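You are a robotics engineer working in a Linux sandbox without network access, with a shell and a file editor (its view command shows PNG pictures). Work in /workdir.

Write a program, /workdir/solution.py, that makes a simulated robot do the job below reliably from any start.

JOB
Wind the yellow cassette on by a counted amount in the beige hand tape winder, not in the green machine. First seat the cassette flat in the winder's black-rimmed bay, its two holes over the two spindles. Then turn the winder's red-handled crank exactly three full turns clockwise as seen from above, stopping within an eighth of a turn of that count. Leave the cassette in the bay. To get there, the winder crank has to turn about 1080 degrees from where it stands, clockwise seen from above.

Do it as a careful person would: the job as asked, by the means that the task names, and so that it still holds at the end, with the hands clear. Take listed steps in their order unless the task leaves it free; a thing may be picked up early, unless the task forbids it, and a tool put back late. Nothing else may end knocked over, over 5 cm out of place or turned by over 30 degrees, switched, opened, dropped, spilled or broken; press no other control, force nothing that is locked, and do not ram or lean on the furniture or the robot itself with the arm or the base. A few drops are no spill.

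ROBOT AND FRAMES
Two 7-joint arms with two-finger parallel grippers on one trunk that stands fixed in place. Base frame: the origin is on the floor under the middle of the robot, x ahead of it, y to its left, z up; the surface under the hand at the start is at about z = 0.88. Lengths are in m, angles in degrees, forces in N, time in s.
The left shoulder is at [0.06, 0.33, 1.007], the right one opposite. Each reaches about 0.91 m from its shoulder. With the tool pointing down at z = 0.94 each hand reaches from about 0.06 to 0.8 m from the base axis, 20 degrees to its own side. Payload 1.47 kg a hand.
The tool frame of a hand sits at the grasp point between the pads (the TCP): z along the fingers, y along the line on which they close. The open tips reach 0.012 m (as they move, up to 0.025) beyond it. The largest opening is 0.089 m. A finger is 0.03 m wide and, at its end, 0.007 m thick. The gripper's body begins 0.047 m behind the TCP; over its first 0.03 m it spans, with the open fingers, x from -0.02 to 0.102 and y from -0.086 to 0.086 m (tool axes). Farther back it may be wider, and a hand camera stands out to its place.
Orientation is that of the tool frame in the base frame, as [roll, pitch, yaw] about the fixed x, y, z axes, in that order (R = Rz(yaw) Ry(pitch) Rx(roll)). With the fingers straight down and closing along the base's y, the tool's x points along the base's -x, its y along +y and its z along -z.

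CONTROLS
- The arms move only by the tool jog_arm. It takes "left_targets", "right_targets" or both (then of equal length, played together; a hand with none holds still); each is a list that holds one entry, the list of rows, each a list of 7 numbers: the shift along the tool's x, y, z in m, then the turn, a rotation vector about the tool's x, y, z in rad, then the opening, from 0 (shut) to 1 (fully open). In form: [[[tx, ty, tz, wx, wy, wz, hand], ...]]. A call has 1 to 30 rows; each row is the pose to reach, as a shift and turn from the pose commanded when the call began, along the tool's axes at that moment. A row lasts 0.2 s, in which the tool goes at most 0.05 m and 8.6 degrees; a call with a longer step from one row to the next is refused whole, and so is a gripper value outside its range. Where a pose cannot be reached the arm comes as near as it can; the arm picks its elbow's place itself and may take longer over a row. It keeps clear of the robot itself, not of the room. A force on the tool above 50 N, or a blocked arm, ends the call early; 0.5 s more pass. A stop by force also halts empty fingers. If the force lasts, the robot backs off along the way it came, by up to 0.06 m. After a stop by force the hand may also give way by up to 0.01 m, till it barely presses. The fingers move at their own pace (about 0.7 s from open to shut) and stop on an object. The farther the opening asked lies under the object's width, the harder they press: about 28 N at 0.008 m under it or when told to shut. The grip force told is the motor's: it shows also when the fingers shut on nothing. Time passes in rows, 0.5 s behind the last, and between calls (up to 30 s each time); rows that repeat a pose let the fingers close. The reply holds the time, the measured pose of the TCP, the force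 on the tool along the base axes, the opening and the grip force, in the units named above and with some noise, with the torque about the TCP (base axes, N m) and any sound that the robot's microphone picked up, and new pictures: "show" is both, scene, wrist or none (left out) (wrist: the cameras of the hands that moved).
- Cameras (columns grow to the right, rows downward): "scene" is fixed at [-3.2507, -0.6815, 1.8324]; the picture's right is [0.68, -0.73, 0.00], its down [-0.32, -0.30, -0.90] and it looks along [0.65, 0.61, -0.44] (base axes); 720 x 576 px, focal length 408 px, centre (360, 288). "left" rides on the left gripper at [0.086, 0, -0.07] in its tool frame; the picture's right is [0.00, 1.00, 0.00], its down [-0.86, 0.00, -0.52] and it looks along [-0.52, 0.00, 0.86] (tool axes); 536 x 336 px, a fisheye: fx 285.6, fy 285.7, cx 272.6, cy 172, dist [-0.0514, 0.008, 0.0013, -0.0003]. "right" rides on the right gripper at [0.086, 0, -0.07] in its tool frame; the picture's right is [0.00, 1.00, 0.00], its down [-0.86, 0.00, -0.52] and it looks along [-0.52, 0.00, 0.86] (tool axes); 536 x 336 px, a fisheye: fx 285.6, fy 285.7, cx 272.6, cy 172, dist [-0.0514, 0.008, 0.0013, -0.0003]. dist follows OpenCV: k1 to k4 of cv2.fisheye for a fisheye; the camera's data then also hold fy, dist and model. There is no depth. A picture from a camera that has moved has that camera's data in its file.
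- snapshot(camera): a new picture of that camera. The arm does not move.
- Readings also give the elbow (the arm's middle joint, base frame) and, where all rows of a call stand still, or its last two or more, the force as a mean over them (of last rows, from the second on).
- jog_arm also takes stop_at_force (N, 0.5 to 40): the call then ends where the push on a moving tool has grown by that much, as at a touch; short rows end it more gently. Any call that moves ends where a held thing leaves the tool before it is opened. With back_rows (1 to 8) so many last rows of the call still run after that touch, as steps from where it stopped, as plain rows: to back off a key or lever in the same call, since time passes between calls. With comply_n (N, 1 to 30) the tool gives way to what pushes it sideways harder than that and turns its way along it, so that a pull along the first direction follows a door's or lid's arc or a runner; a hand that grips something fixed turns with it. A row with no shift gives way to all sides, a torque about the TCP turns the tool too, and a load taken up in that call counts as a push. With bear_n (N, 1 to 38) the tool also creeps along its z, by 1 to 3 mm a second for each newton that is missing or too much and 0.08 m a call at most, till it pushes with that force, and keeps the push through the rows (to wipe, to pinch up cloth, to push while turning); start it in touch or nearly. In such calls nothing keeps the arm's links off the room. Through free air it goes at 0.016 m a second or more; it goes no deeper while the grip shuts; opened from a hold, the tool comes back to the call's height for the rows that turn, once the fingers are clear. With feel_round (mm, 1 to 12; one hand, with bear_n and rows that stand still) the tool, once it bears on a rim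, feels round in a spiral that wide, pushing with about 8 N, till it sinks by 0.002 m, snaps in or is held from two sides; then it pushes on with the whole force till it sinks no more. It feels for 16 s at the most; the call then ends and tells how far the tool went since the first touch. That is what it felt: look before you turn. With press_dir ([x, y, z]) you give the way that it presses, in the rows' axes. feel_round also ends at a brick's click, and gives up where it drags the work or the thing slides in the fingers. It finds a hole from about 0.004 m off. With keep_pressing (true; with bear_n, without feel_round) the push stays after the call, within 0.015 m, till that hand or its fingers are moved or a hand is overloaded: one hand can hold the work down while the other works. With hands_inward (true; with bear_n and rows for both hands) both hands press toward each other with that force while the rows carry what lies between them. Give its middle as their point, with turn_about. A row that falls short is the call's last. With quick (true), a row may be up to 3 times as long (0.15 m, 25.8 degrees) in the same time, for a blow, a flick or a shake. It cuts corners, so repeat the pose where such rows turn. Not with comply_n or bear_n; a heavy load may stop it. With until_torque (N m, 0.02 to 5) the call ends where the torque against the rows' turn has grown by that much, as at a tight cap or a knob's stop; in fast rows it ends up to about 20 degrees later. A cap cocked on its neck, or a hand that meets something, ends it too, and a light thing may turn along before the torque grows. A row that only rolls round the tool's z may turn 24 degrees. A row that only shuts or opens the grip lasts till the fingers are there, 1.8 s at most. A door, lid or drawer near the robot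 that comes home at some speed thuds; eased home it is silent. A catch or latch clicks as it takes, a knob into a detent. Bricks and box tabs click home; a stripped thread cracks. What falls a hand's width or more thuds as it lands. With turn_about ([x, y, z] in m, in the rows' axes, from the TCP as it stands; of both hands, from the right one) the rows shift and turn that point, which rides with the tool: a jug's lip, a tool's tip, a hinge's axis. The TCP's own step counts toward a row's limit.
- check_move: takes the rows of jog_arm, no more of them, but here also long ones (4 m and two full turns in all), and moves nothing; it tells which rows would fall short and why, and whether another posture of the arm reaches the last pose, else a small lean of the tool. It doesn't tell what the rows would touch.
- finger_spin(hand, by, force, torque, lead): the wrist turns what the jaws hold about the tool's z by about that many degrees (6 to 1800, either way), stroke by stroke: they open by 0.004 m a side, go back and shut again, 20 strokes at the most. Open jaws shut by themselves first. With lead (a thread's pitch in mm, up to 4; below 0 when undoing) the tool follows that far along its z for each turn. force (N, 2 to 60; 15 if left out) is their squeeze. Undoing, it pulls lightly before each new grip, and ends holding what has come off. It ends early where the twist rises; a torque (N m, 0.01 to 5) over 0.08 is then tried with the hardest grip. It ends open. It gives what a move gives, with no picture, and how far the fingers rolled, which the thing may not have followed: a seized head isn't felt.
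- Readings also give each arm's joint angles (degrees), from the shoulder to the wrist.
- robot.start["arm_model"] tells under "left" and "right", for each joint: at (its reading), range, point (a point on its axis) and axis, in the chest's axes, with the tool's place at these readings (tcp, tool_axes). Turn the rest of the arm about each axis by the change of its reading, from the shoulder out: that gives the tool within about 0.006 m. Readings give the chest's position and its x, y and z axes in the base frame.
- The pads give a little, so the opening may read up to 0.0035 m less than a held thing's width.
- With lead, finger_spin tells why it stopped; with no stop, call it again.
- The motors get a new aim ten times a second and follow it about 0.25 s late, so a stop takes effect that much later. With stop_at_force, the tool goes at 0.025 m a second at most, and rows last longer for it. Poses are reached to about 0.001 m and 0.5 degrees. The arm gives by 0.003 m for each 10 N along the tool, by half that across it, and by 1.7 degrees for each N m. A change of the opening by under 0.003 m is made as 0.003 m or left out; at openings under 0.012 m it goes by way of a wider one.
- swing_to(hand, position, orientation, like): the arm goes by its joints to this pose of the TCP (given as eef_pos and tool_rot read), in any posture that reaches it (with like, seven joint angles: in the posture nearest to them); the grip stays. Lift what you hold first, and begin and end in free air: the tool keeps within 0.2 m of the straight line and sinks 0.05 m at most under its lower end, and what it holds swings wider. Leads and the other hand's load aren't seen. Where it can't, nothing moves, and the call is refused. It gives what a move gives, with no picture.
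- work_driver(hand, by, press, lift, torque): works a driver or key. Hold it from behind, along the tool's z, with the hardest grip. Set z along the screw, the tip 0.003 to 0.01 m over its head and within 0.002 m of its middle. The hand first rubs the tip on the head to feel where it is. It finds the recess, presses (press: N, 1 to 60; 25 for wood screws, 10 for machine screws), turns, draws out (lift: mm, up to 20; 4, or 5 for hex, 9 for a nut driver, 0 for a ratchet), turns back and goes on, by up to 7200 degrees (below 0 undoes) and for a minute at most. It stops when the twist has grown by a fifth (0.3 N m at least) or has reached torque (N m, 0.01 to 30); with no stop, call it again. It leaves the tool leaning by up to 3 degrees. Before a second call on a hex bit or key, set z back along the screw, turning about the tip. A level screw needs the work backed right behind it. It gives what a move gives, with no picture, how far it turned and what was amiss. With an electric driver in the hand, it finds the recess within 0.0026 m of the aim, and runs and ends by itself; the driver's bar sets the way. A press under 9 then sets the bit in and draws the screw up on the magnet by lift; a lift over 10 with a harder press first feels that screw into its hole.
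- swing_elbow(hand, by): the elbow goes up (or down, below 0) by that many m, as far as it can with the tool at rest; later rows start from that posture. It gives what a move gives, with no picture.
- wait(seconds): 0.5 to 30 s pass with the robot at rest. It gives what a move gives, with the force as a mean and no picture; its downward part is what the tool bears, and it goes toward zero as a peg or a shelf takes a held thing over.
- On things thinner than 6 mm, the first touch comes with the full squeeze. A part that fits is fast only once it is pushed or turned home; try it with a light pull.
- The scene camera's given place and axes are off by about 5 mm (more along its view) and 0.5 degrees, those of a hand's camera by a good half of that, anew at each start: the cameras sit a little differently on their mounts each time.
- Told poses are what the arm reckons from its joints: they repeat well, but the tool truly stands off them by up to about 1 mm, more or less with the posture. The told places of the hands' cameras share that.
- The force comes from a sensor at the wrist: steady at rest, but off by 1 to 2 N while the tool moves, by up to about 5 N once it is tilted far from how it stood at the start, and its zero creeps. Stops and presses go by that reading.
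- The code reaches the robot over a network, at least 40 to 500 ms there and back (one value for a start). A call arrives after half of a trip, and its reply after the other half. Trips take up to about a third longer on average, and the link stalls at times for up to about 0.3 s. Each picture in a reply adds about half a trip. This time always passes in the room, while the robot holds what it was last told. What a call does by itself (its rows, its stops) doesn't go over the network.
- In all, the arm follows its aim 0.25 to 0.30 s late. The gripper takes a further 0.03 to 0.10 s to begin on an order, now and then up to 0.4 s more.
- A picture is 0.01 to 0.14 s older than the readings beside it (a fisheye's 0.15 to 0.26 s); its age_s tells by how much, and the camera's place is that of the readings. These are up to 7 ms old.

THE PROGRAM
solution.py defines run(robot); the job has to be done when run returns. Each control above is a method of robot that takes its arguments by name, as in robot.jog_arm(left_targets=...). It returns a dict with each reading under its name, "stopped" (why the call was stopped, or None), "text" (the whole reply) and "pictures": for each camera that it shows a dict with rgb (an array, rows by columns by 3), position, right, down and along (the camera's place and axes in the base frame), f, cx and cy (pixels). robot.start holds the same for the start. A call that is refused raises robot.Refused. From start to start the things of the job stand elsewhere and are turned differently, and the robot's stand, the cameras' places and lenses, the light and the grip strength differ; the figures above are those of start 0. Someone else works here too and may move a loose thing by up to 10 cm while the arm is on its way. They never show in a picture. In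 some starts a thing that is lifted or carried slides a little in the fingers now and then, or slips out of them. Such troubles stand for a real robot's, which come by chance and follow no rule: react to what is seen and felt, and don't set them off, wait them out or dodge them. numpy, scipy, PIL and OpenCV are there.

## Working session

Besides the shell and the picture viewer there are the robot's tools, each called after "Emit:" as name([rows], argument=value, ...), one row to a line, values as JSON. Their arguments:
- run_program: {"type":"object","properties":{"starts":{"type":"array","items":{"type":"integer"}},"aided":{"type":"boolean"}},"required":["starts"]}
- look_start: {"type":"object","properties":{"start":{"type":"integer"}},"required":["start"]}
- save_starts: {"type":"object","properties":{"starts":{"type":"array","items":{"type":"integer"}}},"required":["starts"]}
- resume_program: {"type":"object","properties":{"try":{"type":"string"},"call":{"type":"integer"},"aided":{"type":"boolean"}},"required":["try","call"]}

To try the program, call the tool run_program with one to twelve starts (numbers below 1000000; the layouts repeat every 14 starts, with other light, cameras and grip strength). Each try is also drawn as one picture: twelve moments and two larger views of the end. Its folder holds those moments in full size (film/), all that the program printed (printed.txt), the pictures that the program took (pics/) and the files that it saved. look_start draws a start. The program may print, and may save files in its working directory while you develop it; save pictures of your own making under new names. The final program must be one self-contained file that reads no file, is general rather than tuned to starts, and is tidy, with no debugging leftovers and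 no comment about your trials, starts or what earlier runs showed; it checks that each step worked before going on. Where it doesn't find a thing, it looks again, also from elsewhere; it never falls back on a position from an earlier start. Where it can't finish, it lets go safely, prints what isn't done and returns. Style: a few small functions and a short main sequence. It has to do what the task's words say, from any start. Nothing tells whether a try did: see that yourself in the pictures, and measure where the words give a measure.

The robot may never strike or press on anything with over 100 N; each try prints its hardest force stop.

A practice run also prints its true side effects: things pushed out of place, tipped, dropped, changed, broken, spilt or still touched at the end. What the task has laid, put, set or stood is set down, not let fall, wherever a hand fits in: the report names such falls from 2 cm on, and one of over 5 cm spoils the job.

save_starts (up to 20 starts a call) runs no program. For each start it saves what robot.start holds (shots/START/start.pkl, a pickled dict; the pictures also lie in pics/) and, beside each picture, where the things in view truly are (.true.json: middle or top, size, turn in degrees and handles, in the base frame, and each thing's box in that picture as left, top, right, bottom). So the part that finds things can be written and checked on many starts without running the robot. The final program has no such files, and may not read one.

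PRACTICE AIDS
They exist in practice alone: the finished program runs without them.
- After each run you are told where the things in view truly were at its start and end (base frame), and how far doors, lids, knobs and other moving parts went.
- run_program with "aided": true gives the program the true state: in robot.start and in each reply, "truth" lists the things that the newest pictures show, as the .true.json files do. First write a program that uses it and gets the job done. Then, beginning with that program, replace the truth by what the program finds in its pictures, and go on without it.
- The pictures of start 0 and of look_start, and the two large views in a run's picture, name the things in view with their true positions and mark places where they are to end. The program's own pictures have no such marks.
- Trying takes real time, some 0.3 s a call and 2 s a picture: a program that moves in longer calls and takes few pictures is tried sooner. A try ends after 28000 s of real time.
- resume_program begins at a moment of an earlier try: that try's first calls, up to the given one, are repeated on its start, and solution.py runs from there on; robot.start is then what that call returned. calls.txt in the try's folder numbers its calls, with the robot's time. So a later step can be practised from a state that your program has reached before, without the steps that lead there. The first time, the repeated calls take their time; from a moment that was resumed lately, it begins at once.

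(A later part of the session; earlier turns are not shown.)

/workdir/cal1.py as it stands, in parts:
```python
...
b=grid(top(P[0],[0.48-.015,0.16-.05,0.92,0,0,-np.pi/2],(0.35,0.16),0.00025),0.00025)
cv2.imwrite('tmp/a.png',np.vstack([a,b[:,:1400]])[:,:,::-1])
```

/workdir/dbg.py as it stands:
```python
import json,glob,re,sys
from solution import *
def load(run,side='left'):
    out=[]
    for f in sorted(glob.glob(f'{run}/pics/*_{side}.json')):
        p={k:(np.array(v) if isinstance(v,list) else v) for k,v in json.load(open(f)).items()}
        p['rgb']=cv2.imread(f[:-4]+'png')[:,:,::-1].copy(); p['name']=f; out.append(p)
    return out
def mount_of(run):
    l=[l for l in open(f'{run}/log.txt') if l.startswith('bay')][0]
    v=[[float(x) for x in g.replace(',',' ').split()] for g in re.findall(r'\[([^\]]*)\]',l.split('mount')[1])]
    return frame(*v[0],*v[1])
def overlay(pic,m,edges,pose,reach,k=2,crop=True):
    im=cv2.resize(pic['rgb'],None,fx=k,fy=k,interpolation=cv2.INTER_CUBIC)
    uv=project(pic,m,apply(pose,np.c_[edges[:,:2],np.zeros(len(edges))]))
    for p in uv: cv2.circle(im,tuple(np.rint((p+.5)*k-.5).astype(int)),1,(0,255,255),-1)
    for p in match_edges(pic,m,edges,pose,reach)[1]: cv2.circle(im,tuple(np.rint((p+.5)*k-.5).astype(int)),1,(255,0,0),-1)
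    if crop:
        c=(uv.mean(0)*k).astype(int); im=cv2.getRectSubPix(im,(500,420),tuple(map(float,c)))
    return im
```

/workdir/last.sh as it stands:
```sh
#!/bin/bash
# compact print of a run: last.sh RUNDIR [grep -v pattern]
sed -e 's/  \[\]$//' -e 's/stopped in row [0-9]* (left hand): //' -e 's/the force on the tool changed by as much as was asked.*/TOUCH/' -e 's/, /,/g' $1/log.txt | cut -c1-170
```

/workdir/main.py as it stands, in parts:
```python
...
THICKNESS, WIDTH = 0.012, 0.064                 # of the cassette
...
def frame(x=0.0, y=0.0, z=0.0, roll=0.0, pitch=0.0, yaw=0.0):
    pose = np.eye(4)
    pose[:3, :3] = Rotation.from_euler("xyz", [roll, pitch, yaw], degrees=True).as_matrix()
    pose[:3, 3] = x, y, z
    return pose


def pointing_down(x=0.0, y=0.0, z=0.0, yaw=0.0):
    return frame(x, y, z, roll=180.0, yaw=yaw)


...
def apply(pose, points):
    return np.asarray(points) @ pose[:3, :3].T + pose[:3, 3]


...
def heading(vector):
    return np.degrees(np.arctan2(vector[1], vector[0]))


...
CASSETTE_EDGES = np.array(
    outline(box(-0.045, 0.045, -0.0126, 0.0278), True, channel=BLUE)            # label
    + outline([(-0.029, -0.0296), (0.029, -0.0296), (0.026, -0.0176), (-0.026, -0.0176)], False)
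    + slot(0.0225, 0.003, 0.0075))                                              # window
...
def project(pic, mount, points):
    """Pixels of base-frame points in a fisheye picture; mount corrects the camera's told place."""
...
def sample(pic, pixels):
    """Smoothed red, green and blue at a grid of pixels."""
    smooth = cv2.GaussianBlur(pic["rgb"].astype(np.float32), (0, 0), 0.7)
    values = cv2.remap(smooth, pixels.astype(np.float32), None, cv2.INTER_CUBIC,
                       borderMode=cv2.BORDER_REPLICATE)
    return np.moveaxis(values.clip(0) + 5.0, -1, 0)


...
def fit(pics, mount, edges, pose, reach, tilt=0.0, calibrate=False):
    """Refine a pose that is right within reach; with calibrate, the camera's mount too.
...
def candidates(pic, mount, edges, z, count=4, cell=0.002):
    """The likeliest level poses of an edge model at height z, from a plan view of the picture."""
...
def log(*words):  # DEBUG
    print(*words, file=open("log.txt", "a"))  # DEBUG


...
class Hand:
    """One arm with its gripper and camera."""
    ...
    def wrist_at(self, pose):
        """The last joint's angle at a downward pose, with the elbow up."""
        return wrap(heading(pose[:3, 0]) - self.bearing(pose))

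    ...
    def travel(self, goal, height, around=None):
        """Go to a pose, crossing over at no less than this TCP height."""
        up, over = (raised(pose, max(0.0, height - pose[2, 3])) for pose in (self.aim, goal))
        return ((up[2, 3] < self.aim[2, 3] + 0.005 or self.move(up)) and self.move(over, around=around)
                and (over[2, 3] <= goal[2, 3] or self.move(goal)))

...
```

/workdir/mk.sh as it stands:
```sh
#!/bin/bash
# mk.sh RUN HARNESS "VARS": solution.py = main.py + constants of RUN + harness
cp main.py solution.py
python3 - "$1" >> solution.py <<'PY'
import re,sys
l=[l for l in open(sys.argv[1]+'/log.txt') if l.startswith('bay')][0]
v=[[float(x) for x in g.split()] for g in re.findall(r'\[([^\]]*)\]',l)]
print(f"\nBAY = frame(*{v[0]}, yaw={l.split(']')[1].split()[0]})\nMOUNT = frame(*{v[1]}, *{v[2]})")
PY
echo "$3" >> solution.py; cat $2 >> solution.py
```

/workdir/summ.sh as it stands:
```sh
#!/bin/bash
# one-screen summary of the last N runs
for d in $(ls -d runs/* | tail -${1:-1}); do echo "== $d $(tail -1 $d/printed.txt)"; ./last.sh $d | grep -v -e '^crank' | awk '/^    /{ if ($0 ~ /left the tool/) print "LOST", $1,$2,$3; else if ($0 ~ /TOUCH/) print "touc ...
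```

```bash
cd /workdir && nproc && cat > t_margin.py <<'EOF'
import sys,glob,pickle
from dbg import *
from multiprocessing import Pool
cv2.setNumThreads(1)
def stats(pic,mount,guess):
    out=[]
    for reach, tilt in ((0.004, 1.0), (0.008, 5.0)):
        rough = fit([pic], mount, CASSETTE_EDGES, guess, reach, tilt)[0]
        pose, _, share = fit([pic], mount, CASSETTE_EDGES, rough, 0.002, tilt=3.0)
        spots = [[(x, y, 0) for x in (-0.042, -0.035, 0.035, 0.042)] for y in (-0.022, -0.005)]
        red, green, blue = sample(pic, project(pic, mount, apply(pose, spots)))
        b=(blue[0]/green[0])/np.median(blue[1]/green[1]); r=(red[0]/green[0])/np.median(red[1]/green[1])
        out.append((share,pose,b,r))
    return out
def job(a):
    run,i=a
    pic=load(run)[i]
    try: m=mount_of(run)
    except: m=mount_of('runs/010_start1')
    L=[]
    for lv in (0.88,0.92):
        for k,g in enumerate(candidates(pic,m,CASSETTE_EDGES,lv+THICKNESS)):
            o=stats(pic,m,g)
            s,p,b,r=max(o,key=lambda t:t[0])
            if s>0.5: L.append(f"{run[5:]} {pic['name'][-12:-10]} lv{lv} k{k} sh {o[0][0]:.2f} {o[1][0]:.2f} pos {(p[:3,3]*1e3).round().astype(int)} yaw {heading(p[:3,0]):.0f} d {norm(p[:3,3]-pic['position']):.2f} b {b.round(2)} r {r.min():.2f}")
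    return L
if __name__=='__main__':
    jobs=[(r,i) for r in sorted(glob.glob('runs/01*')) for i in range(len(glob.glob(r+'/pics/*_left.json')))]
    with Pool() as P:
        for L in P.imap(job,jobs):
            for l in L: print(l)
EOF
OMP_NUM_THREADS=1 OPENBLAS_NUM_THREADS=1 timeout 570 python3 t_margin.py > tmp/margin.txt; wc -l tmp/margin.txt; awk '{s=($6>$7)?$6:$7; h[int(s*20)]++} END{for(k in h) print k/20,h[k]}' tmp/margin.txt | sort -n
```

```text
2
295 tmp/margin.txt
0.5 41
0.55 45
0.6 29
0.65 3
0.7 3
0.75 8
0.8 18
0.85 13
0.9 22
0.95 29
1 84
```

```bash
cd /workdir && awk '{s=($6>$7)?$6:$7; if (s>=0.6 && s<0.9) print}' tmp/margin.txt | sort -k6,6n | cut -c1-150; echo; awk '{s=($6>$7)?$6:$7; if (s>=0.9) print}' tmp/margin.txt | sed 's/.* b \[//' | sort | awk 'NR%4==0' | head -40
```

```text
010_start1 28 lv0.92 k1 sh 0.34 0.62 pos [228 -72 904] yaw -177 d 0.18 b [0.27 0.25 0.27 1.12] r 0.97
010_start12 04 lv0.92 k0 sh 0.36 0.66 pos [337  94 932] yaw 92 d 0.21 b [1.89 1.92 0.8  0.77] r 0.46
010_start7 44 lv0.92 k2 sh 0.50 0.64 pos [357 -55 931] yaw -93 d 0.25 b [0.87 0.87 1.04 1.04] r 1.07
010_start12 90 lv0.92 k1 sh 0.52 0.61 pos [323  77 921] yaw -85 d 0.24 b [0.86 0.86 0.73 0.7 ] r 1.15
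010_start2 73 lv0.92 k1 sh 0.52 0.62 pos [372  80 920] yaw -86 d 0.24 b [0.9  0.9  0.71 0.71] r 1.12
010_start12 09 lv0.92 k1 sh 0.53 0.61 pos [323 116 921] yaw -95 d 0.27 b [0.82 0.83 1.01 1.01] r 1.10
010_start12 12 lv0.92 k1 sh 0.53 0.60 pos [323  74 923] yaw -86 d 0.23 b [0.87 0.87 0.75 0.71] r 1.13
010_start12 29 lv0.88 k2 sh 0.53 0.61 pos [421 196 892] yaw -92 d 0.56 b [0.9  0.9  0.91 0.91] r 1.08
010_start2 09 lv0.92 k1 sh 0.53 0.62 pos [373 120 920] yaw -96 d 0.26 b [0.8  0.82 0.97 1.  ] r 1.10
010_start7 58 lv0.92 k2 sh 0.53 0.60 pos [357 -52 932] yaw -92 d 0.24 b [0.83 0.86 1.11 1.12] r 1.04
010_start12 75 lv0.92 k2 sh 0.54 0.63 pos [ 71 464 935] yaw 139 d 0.59 b [0.76 0.75 0.6  0.6 ] r 1.46
010_start2 17 lv0.92 k1 sh 0.54 0.60 pos [371  80 922] yaw -86 d 0.23 b [0.93 0.91 0.72 0.72] r 1.12
010_start2 28 lv0.92 k2 sh 0.55 0.60 pos [378  61 926] yaw -85 d 0.26 b [1.1  1.1  0.85 0.84] r 1.05
010_start2 39 lv0.92 k2 sh 0.55 0.82 pos [362 111 911] yaw 91 d 0.38 b [1.56 1.58 1.84 1.83] r 0.59
010_start2 84 lv0.92 k3 sh 0.55 0.61 pos [376  61 928] yaw -85 d 0.25 b [1.15 1.11 0.84 0.84] r 1.02
010_start1 82 lv0.88 k1 sh 0.58 0.61 pos [508 199 908] yaw -90 d 0.28 b [0.97 0.98 1.03 1.06] r 0.97
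010_start2 17 lv0.92 k0 sh 0.59 0.61 pos [531 157 933] yaw -90 d 0.23 b [0.96 0.95 0.48 0.54] r 1.02
010_start12 37 lv0.92 k1 sh 0.60 0.57 pos [323 138 937] yaw 89 d 0.29 b [1.32 1.41 1.43 1.6 ] r 0.71
010_start7 66 lv0.92 k1 sh 0.60 0.56 pos [358 -55 933] yaw -91 d 0.24 b [0.81 0.82 0.94 0.85] r 1.10
010_start7 28 lv0.88 k1 sh 0.61 0.61 pos [562 206 908] yaw -90 d 0.35 b [0.81 0.97 1.05 1.03] r 0.99
010_start7 52 lv0.92 k1 sh 0.61 0.60 pos [356 -55 932] yaw -92 d 0.25 b [0.83 0.84 0.94 0.86] r 1.10
010_start8 43 lv0.88 k2 sh 0.61 0.61 pos [505 205 912] yaw -90 d 0.35 b [0.92 0.99 1.05 1.03] r 0.97
010_start7 38 lv0.92 k1 sh 0.62 0.64 pos [356 -56 932] yaw -93 d 0.25 b [0.87 0.87 1.12 1.12] r 1.03
010_start8 33 lv0.92 k0 sh 0.62 0.62 pos [480 159 932] yaw -90 d 0.23 b [1.   0.99 0.42 0.4 ] r 0.96
010_start1 04 lv0.92 k0 sh 0.63 0.64 pos [481 160 931] yaw -90 d 0.23 b [1.02 1.02 0.99 1.02] r 1.02
010_start2 06 lv0.88 k1 sh 0.63 0.64 pos [480 300 905] yaw 158 d 0.27 b [0.78 0.9  0.77 0.73] r 1.04
010_start2 22 lv0.88 k0 sh 0.63 0.63 pos [350  96 891] yaw 90 d 0.36 b [2.   1.99 1.1  1.1 ] r 0.50
010_start2 22 lv0.92 k0 sh 0.63 0.63 pos [350  96 891] yaw 90 d 0.36 b [2.   1.99 1.1  1.1 ] r 0.50
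010_start8 04 lv0.92 k1 sh 0.63 0.58 pos [ 57 480 931] yaw 139 d 0.61 b [0.73 0.71 0.61 0.63] r 1.44
010_start12 00 lv0.92 k0 sh 0.64 0.86 pos [300 100 902] yaw 89 d 0.32 b [1.99 1.96 1.98 1.98] r 0.50
010_start12 12 lv0.88 k0 sh 0.64 0.64 pos [506 175 914] yaw -89 d 0.26 b [0.97 1.03 0.98 0.96] r 1.00
010_start2 04 lv0.92 k3 sh 0.64 0.64 pos [ 99 486 932] yaw 138 d 0.62 b [0.77 0.75 0.56 0.58] r 1.64
010_start7 49 lv0.92 k2 sh 0.65 0.71 pos [ 347 -114  890] yaw 90 d 0.26 b [1.13 1.13 2.05 2.08] r 0.48
010_start12 23 lv0.88 k0 sh 0.67 0.67 pos [300  93 889] yaw 90 d 0.36 b [1.94 1.97 1.13 1.13] r 0.52
010_start12 23 lv0.92 k0 sh 0.67 0.67 pos [300  93 890] yaw 90 d 0.36 b [1.94 1.97 1.13 1.13] r 0.51
010_start2 09 lv0.88 k2 sh 0.70 0.67 pos [  60 -242  891] yaw -142 d 0.70 b [1.03 1.03 1.65 1.72] r 0.51
010_start12 26 lv0.92 k1 sh 0.71 0.80 pos [306  94 898] yaw 90 d 0.45 b [1.93 1.98 2.02 1.97] r 0.52
010_start12 40 lv0.92 k1 sh 0.73 0.83 pos [308 108 911] yaw 89 d 0.38 b [1.65 1.67 1.73 1.78] r 0.68
010_start7 09 lv0.92 k2 sh 0.73 0.72 pos [405 133 909] yaw -114 d 0.24 b [0.28 0.24 0.47 0.5 ] r 1.14
010_start12 54 lv0.92 k1 sh 0.74 0.75 pos [311 115 916] yaw 91 d 0.38 b [1.48 1.5  1.57 1.6 ] r 0.76
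010_start8 11 lv0.92 k0 sh 0.74 0.75 pos [480 159 932] yaw -90 d 0.23 b [0.98 0.95 0.88 0.96] r 1.08
010_start12 12 lv0.92 k0 sh 0.75 0.74 pos [480 159 933] yaw -89 d 0.23 b [1.06 0.97 0.91 0.87] r 1.05
010_start1 82 lv0.92 k0 sh 0.78 0.78 pos [481 158 933] yaw -90 d 0.23 b [0.89 0.88 0.52 0.38] r 1.11
010_start12 40 lv0.88 k2 sh 0.78 0.79 pos [304  97 896] yaw 90 d 0.40 b [1.65 1.66 1.73 1.77] r 0.68
010_start7 33 lv0.92 k2 sh 0.78 0.86 pos [ 351 -103  903] yaw 90 d 0.43 b [1.83 1.83 1.76 1.77] r 0.62
010_start7 54 lv0.88 k0 sh 0.78 0.78 pos [362  71 892] yaw -114 d 0.13 b [0.22 0.24 0.87 0.73] r 1.05
010_start7 17 lv0.92 k0 sh 0.79 0.79 pos [531 159 932] yaw -90 d 0.23 b [0.9  0.88 0.47 0.33] r 1.12
010_start7 40 lv0.88 k0 sh 0.79 0.78 pos [362  71 892] yaw -114 d 0.13 b [0.2  0.26 0.86 0.73] r 1.05
010_start12 26 lv0.88 k0 sh 0.80 0.80 pos [306  94 898] yaw 90 d 0.45 b [1.93 1.98 2.02 1.97] r 0.52
010_start12 06 lv0.88 k0 sh 0.81 0.81 pos [337 361 897] yaw -14 d 0.36 b [0.89 0.94 0.66 0.71] r 1.09
010_start12 09 lv0.88 k2 sh 0.81 0.81 pos [302  94 893] yaw 90 d 0.31 b [1.42 1.4  1.9  1.93] r 0.59
010_start12 69 lv0.88 k2 sh 0.81 0.81 pos [302  92 893] yaw 90 d 0.23 b [2.05 2.12 2.02 1.97] r 0.43
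010_start8 00 lv0.88 k1 sh 0.81 0.81 pos [ 300 -197  905] yaw 90 d 0.43 b [1.87 1.92 1.94 1.94] r 0.47
010_start8 00 lv0.92 k1 sh 0.81 0.81 pos [ 300 -197  905] yaw 90 d 0.43 b [1.87 1.92 1.94 1.94] r 0.47
010_start1 23 lv0.88 k1 sh 0.82 0.82 pos [ 302 -203  907] yaw 90 d 0.45 b [1.86 1.81 1.84 1.8 ] r 0.60
010_start1 23 lv0.92 k1 sh 0.82 0.82 pos [ 302 -203  907] yaw 90 d 0.45 b [1.86 1.81 1.84 1.8 ] r 0.60
010_start2 06 lv0.92 k0 sh 0.82 0.83 pos [531 159 932] yaw -90 d 0.29 b [0.47 0.8  0.68 0.47] r 1.10
010_start2 95 lv0.92 k0 sh 0.82 0.82 pos [531 158 933] yaw -90 d 0.23 b [0.9  0.9  0.94 0.67] r 1.10
010_start12 06 lv0.88 k1 sh 0.83 0.83 pos [303  93 894] yaw 91 d 0.34 b [1.41 1.96 2.01 2.02] r 0.51
010_start12 90 lv0.88 k3 sh 0.83 0.83 pos [301  92 892] yaw 90 d 0.28 b [1.96 1.98 1.22 1.21] r 0.54
010_start2 36 lv0.88 k2 sh 0.83 0.83 pos [351  98 892] yaw 91 d 0.32 b [1.57 1.6  1.85 1.91] r 0.57
010_start2 46 lv0.88 k0 sh 0.83 0.83 pos [499 366 892] yaw 160 d 0.13 b [0.29 0.5  0.61 0.56] r 1.12
010_start12 23 lv0.92 k0 sh 0.84 0.84 pos [479 159 933] yaw -89 d 0.29 b [0.52 0.71 0.44 0.41] r 1.13
010_start7 68 lv0.88 k0 sh 0.84 0.85 pos [362  71 892] yaw -114 d 0.13 b [0.22 0.24 0.86 0.71] r 1.05
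010_start8 09 lv0.88 k0 sh 0.85 0.86 pos [402 -80 896] yaw -82 d 0.39 b [0.75 0.7  0.43 0.43] r 1.08
010_start2 32 lv0.88 k0 sh 0.86 0.87 pos [498 366 891] yaw 160 d 0.14 b [0.24 0.25 0.68 0.7 ] r 1.06
010_start1 93 lv0.92 k0 sh 0.87 0.87 pos [481 159 932] yaw -90 d 0.29 b [0.64 0.87 0.52 0.42] r 1.10
010_start12 20 lv0.88 k1 sh 0.87 0.87 pos [302  93 894] yaw 91 d 0.38 b [1.63 1.68 1.96 1.91] r 0.57
010_start7 33 lv0.88 k2 sh 0.87 0.86 pos [ 351 -106  900] yaw 90 d 0.43 b [1.83 1.83 1.76 1.77] r 0.62
010_start12 20 lv0.92 k1 sh 0.88 0.87 pos [302  93 894] yaw 91 d 0.38 b [1.63 1.68 1.96 1.91] r 0.57
010_start2 30 lv0.88 k2 sh 0.88 0.88 pos [352  98 893] yaw 90 d 0.33 b [1.61 1.62 1.89 1.92] r 0.58
010_start2 06 lv0.88 k2 sh 0.89 0.89 pos [352  98 893] yaw 90 d 0.33 b [1.97 2.02 1.99 2.03] r 0.52
010_start2 39 lv0.88 k1 sh 0.89 0.89 pos [352  99 894] yaw 90 d 0.40 b [1.62 1.62 1.87 1.89] r 0.58
010_start8 22 lv0.92 k0 sh 0.89 0.89 pos [480 158 933] yaw -90 d 0.29 b [0.38 0.23 0.39 0.37] r 1.14

0.19 0.21 0.28 0.27] r 1.17
0.2  0.2  0.27 0.28] r 1.19
0.21 0.19 0.28 0.29] r 1.18
0.21 0.2  0.25 0.25] r 1.18
0.22 0.23 0.44 0.46] r 1.17
0.23 0.22 0.23 0.23] r 1.16
0.23 0.23 0.37 0.39] r 1.16
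0.23 0.25 0.36 0.4 ] r 1.15
0.24 0.24 0.21 0.23] r 1.19
0.25 0.23 0.23 0.26] r 1.15
0.25 0.25 0.25 0.25] r 1.16
0.26 0.26 0.24 0.25] r 1.16
0.26 0.28 0.73 0.68] r 1.09
0.27 0.28 0.23 0.24] r 1.16
0.27 0.3  0.23 0.24] r 1.16
0.28 0.26 0.24 0.24] r 1.17
0.28 0.29 0.2  0.2 ] r 1.17
0.29 0.28 0.22 0.23] r 1.14
0.3  0.29 0.24 0.25] r 1.13
0.31 0.31 0.27 0.24] r 1.13
0.34 0.32 0.26 0.29] r 1.18
0.36 0.34 0.27 0.26] r 1.16
0.37 0.36 0.73 0.77] r 1.08
0.38 0.38 0.26 0.27] r 1.16
0.59 0.53 0.23 0.24] r 1.13
0.77 0.59 0.24 0.25] r 1.08
1.56 1.58 1.92 2.02] r 0.56
1.89 1.9  1.86 1.87] r 0.59
1.92 1.94 1.86 1.88] r 0.58
1.96 1.94 1.94 1.9 ] r 0.55
1.97 1.99 1.92 1.94] r 0.56
1.99 2.01 1.98 2.  ] r 0.50
2.02 2.   2.04 2.01] r 0.50
```

```bash
cd /workdir && python3 - <<'EOF'
from dbg import *
L=[('010_start12',12),('010_start8',11),('010_start7',54),('010_start12',6),('010_start2',95),('010_start7',9)]
ims=[]
for r,n in L:
    p=[q for q in load('runs/'+r) if q['name'].endswith(f'{n:03d}_left.json') or q['name'].endswith(f'1{n:02d}_left.json')][0]
    im=p['rgb'].copy(); cv2.putText(im,f'{r} {n}',(5,15),0,0.5,(255,0,255),1); ims.append(im)
cv2.imwrite('tmp/a.png',np.vstack([np.hstack(ims[:3]),np.hstack(ims[3:])])[:,:,::-1])
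EOF
```

```text
(no output)
```

View /workdir/tmp/a.png

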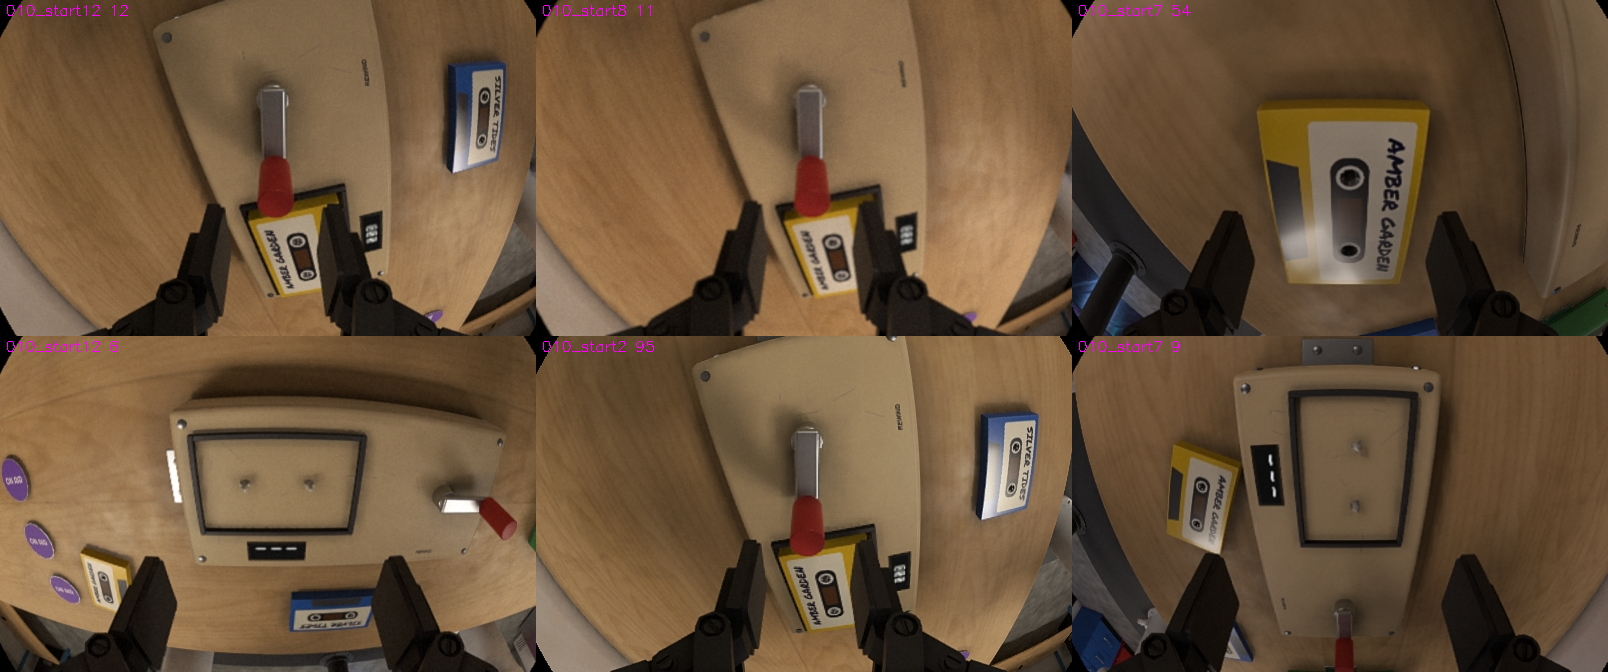

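```bash
cd /workdir && python3 - <<'EOF'
from dbg import *
import os
rows=[]
for r in ('010_start12','010_start2','010_start1'):
    run='runs/'+r; m=mount_of(run)
    l=[l for l in open(run+'/log.txt') if l.startswith('bay')][0]
    v=[float(x) for x in re.findall(r'\[([^\]]*)\]',l)[0].split()]
    bay=frame(*v,yaw=-90)
    P=sorted(load(run),key=lambda p:os.path.getmtime(p['name']))
    P=sorted(load(run),key=lambda p:int(os.path.basename(p['name']).split('_')[0]))
    x,y=np.meshgrid(np.arange(-0.03,0.03,0.0005),np.arange(-0.04,-0.072,-0.0005))
    g=apply(bay,np.dstack([x,y,0*x]))
    ims=[]
    for p in P[-13:]:
        im=np.ascontiguousarray(np.moveaxis(sample(p,project(p,m,g)),0,-1).clip(0,255).astype(np.uint8))
        cv2.putText(im,os.path.basename(p['name'])[:3],(0,10),0,0.4,(255,0,255),1); ims.append(im)
    rows.append(np.hstack(ims))
cv2.imwrite('tmp/a.png',np.vstack(rows)[:,:,::-1])
EOF
ls runs/010_start12 runs/010_start12/pics | head -30
```

```text
runs/010_start12:
calls.txt
film
film.png
log.txt
pics
printed.txt
solution.py

runs/010_start12/pics:
000_left.json
000_left.png
000_right.json
000_right.png
000_scene.json
000_scene.png
004_left.json
004_left.png
006_left.json
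006_left.png
009_left.json
009_left.png
020_left.json
020_left.png
023_left.json
023_left.png
026_left.json
026_left.png
029_left.json
029_left.png
```

View /workdir/tmp/a.png

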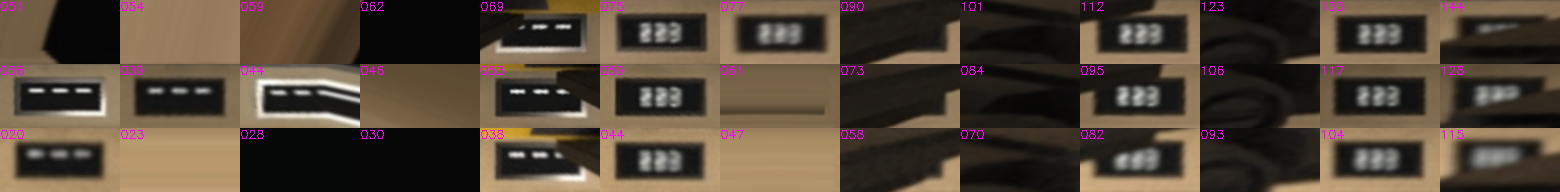

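```bash
cd /workdir && tail -5 runs/010_start1/calls.txt; sed -n 40,50p runs/010_start1/calls.txt; cat > h_look.py <<'EOF'


def run(robot):
    hand = Hand(robot, "left")
    hand.mount = MOUNT
    bay = BAY
    hand.asked = 0.076
    v = min((bay @ pointing_down(0.0, -0.04, 0.06, yaw) for yaw in (90, 270)), key=lambda p: abs(hand.wrist_at(p)))
    hand.travel(v, 1.03)
    r = robot.snapshot(camera="left")
    for t in r.get("truth", []): print(t)
    v = bay @ pointing_down(0.0, -0.04, 0.06, 180)
    hand.travel(v, 1.03)
    r = robot.snapshot(camera="left")
    for t in r.get("truth", []): print(t)
EOF
./mk.sh runs/010_start1 h_look.py ""
```

```text
89 183.6 s jog_arm
90 184.9 s jog_arm
91 185.1 s snapshot
92 186.7 s jog_arm
93 188.2 s jog_arm
40 77.5 s jog_arm
41 79.0 s jog_arm
42 82.5 s jog_arm
43 85.7 s jog_arm
44 87.2 s jog_arm
45 88.5 s jog_arm
46 88.7 s snapshot
47 92.1 s jog_arm
48 95.2 s jog_arm
49 96.7 s jog_arm
50 98.2 s jog_arm
```

Emit:
resume_program(try="runs/010_start1", call=93, aided=true)

```text
start 1: the program ran to its end; ended at 200 s after 7 calls; force stops 0; side effects: none; picture: runs/014_start1/film.png
truly, at the start (base frame, m): cassette middle [0.225, -0.074, 0.886], turned -177.0 degrees; winder bay top [0.48, 0.16, 0.92], turned -90.0 degrees; drive duplicator middle [-2.801, 0.553, 0.891], turned -106.0 degrees; winder crank middle [0.475, 0.005, 0.945], turned to 0.0 degrees (shut 0.0, open 360.0); polisher lid middle [0.457, -0.29, 0.94], turned to -0.0 degrees (shut 0.0, open 100.0); cassette middle [0.3, -0.219, 0.886], turned 90.0 degrees; polisher drive hub middle [0.47, -0.29, 0.927], turned to 0.0 degrees (shut 0.0, open 360.0); polisher crank middle [0.47, -0.464, 0.95], turned to 0.0 degrees (shut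 0.0, open 360.0); badge blank middle [0.39, 0.47, 0.882], turned -90.0 degrees
truly, at the end (base frame, m): cassette middle [0.481, 0.16, 0.926], turned -90.0 degrees; winder bay top [0.48, 0.16, 0.92], turned -90.0 degrees; drive duplicator middle [-2.801, 0.553, 0.891], turned -106.0 degrees; winder crank middle [0.475, 0.005, 0.945], turned to 1079.0 degrees (shut 0.0, open 360.0); polisher crank middle [0.47, -0.464, 0.95], turned to 0.0 degrees (shut 0.0, open 360.0); polisher lid middle [0.457, -0.29, 0.94], turned to -0.0 degrees (shut 0.0, open 100.0); polisher drive hub middle [0.47, -0.29, 0.927], turned to 0.0 degrees (shut 0.0, open 360.0); cassette middle [0.3, -0.219, 0.886], turned 90.0 degrees
truly, parts that move: winder crank turns from 0 (shut) to 360 (open) degrees: 0 at the start, 0 to 1079 on the way, 1079 at the end; polisher lid turns from 0 (shut) to 100 (open) degrees: -0 at the start, -0 to -0 on the way, -0 at the end; polisher drive hub turns from 0 (shut) to 360 (open) degrees: 0 at the start, 0 to 0 on the way, 0 at the end; polisher crank turns from 0 (shut) to 360 (open) degrees: 0 at the start, 0 to 0 on the way, 0 at the end; winder spindle turns from 0 (shut) to 360 (open) degrees: 0 at the start, 0 to 1079 on the way, 1079 at the end
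ow': 1079.0, 'shut_open': [0.0, 360.0]}
{'name': 'polisher crank', 'centre': [0.47, -0.464, 0.95], 'handles': [[0.47, -0.476, 0.962]], 'moves': 'turns', 'axis': [0.0, 0.0, -1.0], 'pivot': [0.47, -0.438, 0.925], 'now': 0.0, 'shut_open': [0.0, 360.0]}
{'name': 'badge blank', 'centre': [0.48, 0.47, 0.882], 'size': [0.058, 0.058, 0.005], 'yaw': -90.0, 'tilt': 0, 'foot_top_z': [0.88, 0.885]}
{'name': 'badge blank', 'centre': [0.39, 0.47, 0.882], 'size': [0.058, 0.058, 0.005], 'yaw': -90.0, 'tilt': 0, 'foot_top_z': [0.88, 0.885]}
{'name': 'polisher lid', 'centre': [0.457, -0.29, 0.94], 'handles': [[0.382, -0.29, 0.94]], 'moves': 'turns', 'axis': [0.0, 1.0, 0.0], 'pivot': [0.547, -0.29, 0.943], 'now': -0.0, 'shut_open': [0.0, 100.0]}
{'name': 'polisher drive hub', 'centre': [0.47, -0.29, 0.927], 'moves': 'turns', 'axis': [0.0, 0.0, -1.0], 'pivot': [0.47, -0.29, 0.925], 'now': 0.0, 'shut_open': [0.0, 360.0]}
{'name': 'badge blank', 'centre': [0.3, 0.47, 0.882], 'size': [0.058, 0.058, 0.005], 'yaw': -90.0, 'tilt': 0, 'foot_top_z': [0.88, 0.885]}
{'name': 'cassette', 'centre': [0.3, -0.219, 0.886], 'size': [0.1, 0.064, 0.012], 'yaw': 90.0, 'tilt': 0, 'foot_top_z': [0.88, 0.892]}
{'name': 'cassette', 'centre': [0.481, 0.16, 0.926], 'size': [0.1, 0.064, 0.012], 'yaw': -90.0, 'tilt': 0, 'foot_top_z': [0.92, 0.932]}
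{'name': 'winder bay', 'top': [0.48, 0.16, 0.92], 'size': [0.105, 0.068], 'yaw': -90.0}
{'name': 'drive duplicator', 'centre': [-2.801, 0.553, 0.891], 'size': [0.15, 0.17, 0.062], 'yaw': -106.0, 'tilt': 0, 'foot_top_z': [0.86, 0.922]}
{'name': 'winder crank', 'centre': [0.475, 0.005, 0.945], 'handles': [[0.476, -0.008, 0.957]], 'moves': 'turns', 'axis': [0.0, 0.0, -1.0], 'pivot': [0.475, 0.032, 0.92], 'now': 1079.0, 'shut_open': [0.0, 360.0]}
{'name': 'polisher crank', 'centre': [0.47, -0.464, 0.95], 'handles': [[0.47, -0.476, 0.962]], 'moves': 'turns', 'axis': [0.0, 0.0, -1.0], 'pivot': [0.47, -0.438, 0.925], 'now': 0.0, 'shut_open': [0.0, 360.0]}
{'name': 'polisher lid', 'centre': [0.457, -0.29, 0.94], 'handles': [[0.382, -0.29, 0.94]], 'moves': 'turns', 'axis': [0.0, 1.0, 0.0], 'pivot': [0.547, -0.29, 0.943], 'now': -0.0, 'shut_open': [0.0, 100.0]}
{'name': 'polisher drive hub', 'centre': [0.47, -0.29, 0.927], 'moves': 'turns', 'axis': [0.0, 0.0, -1.0], 'pivot': [0.47, -0.29, 0.925], 'now': 0.0, 'shut_open': [0.0, 360.0]}
{'name': 'cassette', 'centre': [0.3, -0.219, 0.886], 'size': [0.1, 0.064, 0.012], 'yaw': 90.0, 'tilt': 0, 'foot_top_z': [0.88, 0.892]}
```

```bash
cd /workdir && ls runs/014_start1/pics | tail -6; python3 - <<'EOF'
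import cv2,glob,numpy as np
f=sorted(glob.glob('runs/014_start1/pics/*_left.png'))[-2:]
cv2.imwrite('tmp/a.png',np.hstack([cv2.resize(cv2.imread(x),None,fx=1.5,fy=1.5) for x in f]))
EOF
```

```text
123_left.json
123_left.png
128_left.json
128_left.png
```

View /workdir/tmp/a.png

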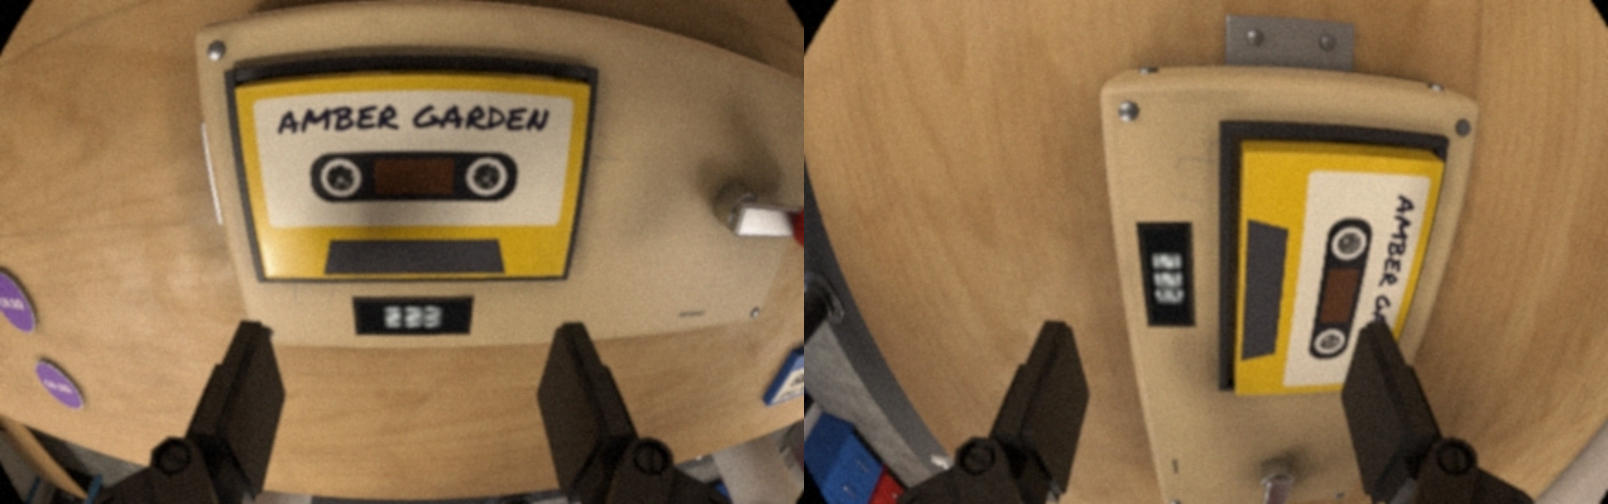

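```bash
cd /workdir && for r in runs/010_*; do ./last.sh $r | grep -B1 -A1 TOUCH; echo; done | head -70; ./summ.sh 9 | head -20
```

```text
    23.6 [0.4641,0.1605,0.9454] [180.0,0.0,89.5] F [-0.2,0.0,-0.2] 0.01 o 0.0 J7 112.8 el 1.3031
    24.9 [0.4641,0.1603,0.944] [180.0,0.0,89.5] F [-0.5,-0.2,0.2] 0.01 o 0.0 J7 112.8 el 1.3031 TOUCH
    26.3 [0.4635,0.161,0.9967] [180.0,0.0,89.5] F [-0.1,-0.1,0.0] 0.0 o 0.0 J7 113.0 el 1.3039
--
    63.7 [0.4795,0.161,0.9603] [179.4,0.2,90.2] F [-0.4,0.4,-0.3] 0.0 o 0.064 J7 112.4 el 1.3032
    68.0 [0.4805,0.161,0.9457] [179.4,0.2,90.2] F [-0.5,-0.1,0.1] 0.01 o 0.064 J7 112.3 el 1.3021 TOUCH
down ([-0.3,0.2,0.6],[0.2,-0.0,0.1])

    24.9 [0.4646,0.1605,0.9482] [-179.9,0.1,90.0] F [0.2,0.0,0.0] 0.0 o 0.0 J7 115.3 el 1.3031
    26.7 [0.4639,0.1603,0.9454] [-179.9,0.1,90.0] F [0.0,0.2,0.9] 0.01 o 0.0 J7 115.4 el 1.3032 TOUCH
    28.1 [0.4638,0.1596,0.9991] [179.7,-0.2,90.5] F [0.3,0.0,0.1] 0.0 o 0.0 J7 117.4 el 1.3031
--
    109.8 [0.4804,0.1601,0.9604] [179.7,0.0,-89.3] F [0.1,-0.5,-0.5] 0.0 o 0.064 J7 -65.6 el 1.302
    113.7 [0.4809,0.1593,0.9466] [179.7,0.0,-89.3] F [0.2,-0.4,0.2] 0.0 o 0.064 J7 -66.2 el 1.301 TOUCH
down ([0.2,0.1,0.9],[0.1,0.1,0.2])

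    18.3 [0.5137,0.1598,0.9568] [179.9,0.0,90.0] F [0.0,0.1,0.5] 0.01 o 0.0 J7 90.8 el 1.2732
    21.9 [0.5138,0.16,0.9443] [179.9,0.0,90.0] F [-0.1,0.0,0.4] 0.0 o 0.0 J7 90.3 el 1.271 TOUCH
    23.2 [0.514,0.1597,0.987] [-180.0,0.0,89.5] F [-0.3,0.0,0.1] 0.0 o 0.0 J7 91.7 el 1.277
--
    78.4 [0.5309,0.1598,0.9623] [179.6,-0.3,89.9] F [-0.3,-0.1,-0.7] 0.01 o 0.0637 J7 121.8 el 1.2848
    82.5 [0.5315,0.1599,0.9486] [179.7,-0.2,90.0] F [0.0,0.0,0.7] 0.0 o 0.0637 J7 122.9 el 1.2819 TOUCH
down ([0.4,0.7,0.8],[0.0,0.2,-0.1])

    18.0 [0.5128,0.1607,0.9593] [179.9,0.0,89.9] F [0.1,0.0,0.3] 0.01 o 0.0 J7 109.3 el 1.297
    22.0 [0.5136,0.1604,0.9448] [179.9,0.0,89.8] F [-0.2,-0.1,0.5] 0.0 o 0.0 J7 108.9 el 1.296 TOUCH
    23.3 [0.5132,0.1601,0.9891] [-180.0,0.0,89.3] F [0.1,-0.1,0.1] 0.0 o 0.0 J7 109.2 el 1.298
--
    88.8 [0.5311,0.1582,0.9598] [-179.7,-0.4,90.1] F [0.0,-0.3,-0.4] 0.0 o 0.064 J7 108.4 el 1.2921
    92.9 [0.5312,0.1589,0.9462] [-179.8,-0.3,90.1] F [-0.3,0.1,0.7] 0.0 o 0.064 J7 108.1 el 1.2908 TOUCH
down ([-0.2,0.2,0.6],[0.1,0.1,0.0])

    18.7 [0.4634,0.1595,0.9625] [180.0,-0.1,89.8] F [0.0,-0.1,0.1] 0.01 o 0.0 J7 113.1 el 1.304
    23.7 [0.4637,0.1601,0.9443] [180.0,-0.1,89.8] F [-0.2,0.2,0.2] 0.01 o 0.0 J7 113.0 el 1.303 TOUCH
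    25.0 [0.4637,0.1591,0.9928] [180.0,-0.1,89.8] F [0.3,0.0,0.0] 0.0 o 0.0 J7 113.2 el 1.304
--
    93.0 [0.4805,0.1597,0.9593] [-179.9,-0.1,-90.0] F [-0.2,-0.3,-0.4] 0.01 o 0.0635 J7 -67.8 el 1.3018
    97.1 [0.4803,0.1599,0.9454] [-180.0,-0.1,-90.0] F [0.3,-0.4,0.4] 0.01 o 0.0635 J7 -67.9 el 1.301 TOUCH
down ([0.0,-0.4,1.2],[0.1,-0.2,0.1])

== runs/010_start1 Done
touch 24.9 [0.4641,0.1603,0.944];bay [0.4799 0.1607 0.9194] -90.4 share 0.96 err -0.0023;found None;found [225.5,-71.3,891.4],[1.2,-1.0,-177.7];close [225.8,-72.6,892.1],[1.0,0.0,-177.5];close [226.0,-72.5,892.1],[0.4,0.2,-177.6];held [0.1,-0.5,13.7],[179.6,-0.2,-179.5];touch 68.0 [0.4805,0.161,0.9457];down [-0.3,0.2,0.6],[0.2,-0.0,0.1];seated? [-0.2,0.3,0.5],[0.9,0.3,0.2];
== runs/010_start12 Done
touch 26.7 [0.4639,0.1603,0.9454];bay [0.4801 0.1603 0.9208] -89.77 share 1.0 err -0.0036;found None;found None;found None;found [326.5,354.6,898.8],[1.2,-0.9,-16.0];close None;seated? None;found [329.5,367.6,892.2],[-0.3,0.4,-14.9];close [329.9,367.5,893.2],[-0.4,-0.3,-14.9];close None;seated? None;found [258.0,354.2,891.6],[0.3,0.2,-15.8];close [258.0,354.2,893.1],[-0.3,-0.3,-15.7];close [258.0,354.1,892.8],[-0.3,-0.2,-15.7];held [-0.8,0.6,12.9],[-179.6,-0.1,0.3];touch 113.7 [0.4809,0.1593,0.9466];down [0.2,0.1,0.9],[0.1,0.1,0.2];seated? [0.5,0.4,0.7],[-0.1,-0.1,0.6];
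== runs/010_start2 Done
touch 21.9 [0.5138,0.16,0.9443];bay [0.5298 0.1598 0.9197] -90.17 share 1.0 err 0.0073;found None;found None;found [469.2,309.6,898.5],[4.1,-2.2,158.8];close [468.4,312.4,892.4],[-0.4,0.0,158.1];close None;seated? None;found [498.1,365.6,891.8],[0.6,0.2,160.0];close [498.4,365.8,892.3],[-0.2,-0.2,160.0];close [498.5,365.7,891.5],[0.2,-0.1,159.9];held [-0.6,-1.1,16.1],[179.7,0.0,-179.7];touch 82.5 [0.5315,0.1599,0.9486];down [0.4,0.7,0.8],[0.0,0.2,-0.1];seated? [-0.2,0.7,0.4],[-0.6,0.2,0.1];
== runs/010_start7 Done
touch 22.0 [0.5136,0.1604,0.9448];bay [0.5293 0.16   0.9202] -90.33 share 1.0 err 0.0057;found [391.5,121.9,890.7],[0.0,-0.4,-113.5];close [391.8,121.6,892.9],[-0.4,0.5,-113.6];close None;seated? None;found [362.5,71.1,892.1],[-0.6,0.0,-113.7];close [362.4,71.0,892.9],[-0.7,0.3,-113.7];close None;seated? None;found [362.5,71.1,892.0],[0.1,0.2,-113.6];close [362.7,71.1,892.8],[-0.2,0.3,-113.7];close None;seated? None;found [363.0,70.9,892.5],[-1.0,0.3,-113.7];close [362.7,71.1,892.8],[-0.8,0.4,-113.7];close [362.4,70.9,892.0],[-0.2,0.0,-113.7];held [1.3,-1.6,13.4],[-179.7,0.2,-179.6];touch 92.9 [0.5312,0.1589,0.9462];down [-0.2,0.2,0.6],[0.1,0.1,0.0];seated? [-0.1,0.5,0.5],[-0.3,0.1,0.2];
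== runs/010_start8 Done
touch 23.7 [0.4637,0.1601,0.9443];bay [0.4797 0.1596 0.9197] -90.15 share 0.92 err 0.0015;found [401.5,-80.3,896.7],[1.4,-0.2,-81.6];close [401.0,-87.7,892.7],[0.8,-0.2,-82.3];close None;seated? None;found [377.2,-127.8,892.7],[2.2,-0.5,-80.9];close [377.2,-128.7,892.7],[0.6,0.1,-81.0];close [377.2,-128.5,892.1],[0.1,-0.2,-80.9];LOST 66.5 [0.3131,-0.0122,0.9686] [-179.7,-0.6,-83.3];seated? None;found [318.4,-54.7,892.8],[3.2,-0.5,-84.5];close [318.5,-55.2,892.2],[0.5,0.0,-84.4];close [318.2,-55.6,892.2],[0.2,-0.1,-84.5];held [0.3,1.0,12.5],[-179.9,0.1,0.0];touch 97.1 [0.4803,0.1599,0.9454];down [0.0,-0.4,1.2],[0.1,-0.2,0.1];seated? [-0.3,-0.0,0.3],[0.6,-0.1,0.0];
== runs/011_start1 

== runs/012_start1 

== runs/013_start1 

== runs/014_start1 {'name': 'cassette', 'centre': [0.3, -0.219, 0.886], 'size': [0.1, 0.064, 0.012], 'yaw': 90.0, 'tilt': 0, 'foot_top_z': [0.88, 0.892]}
```

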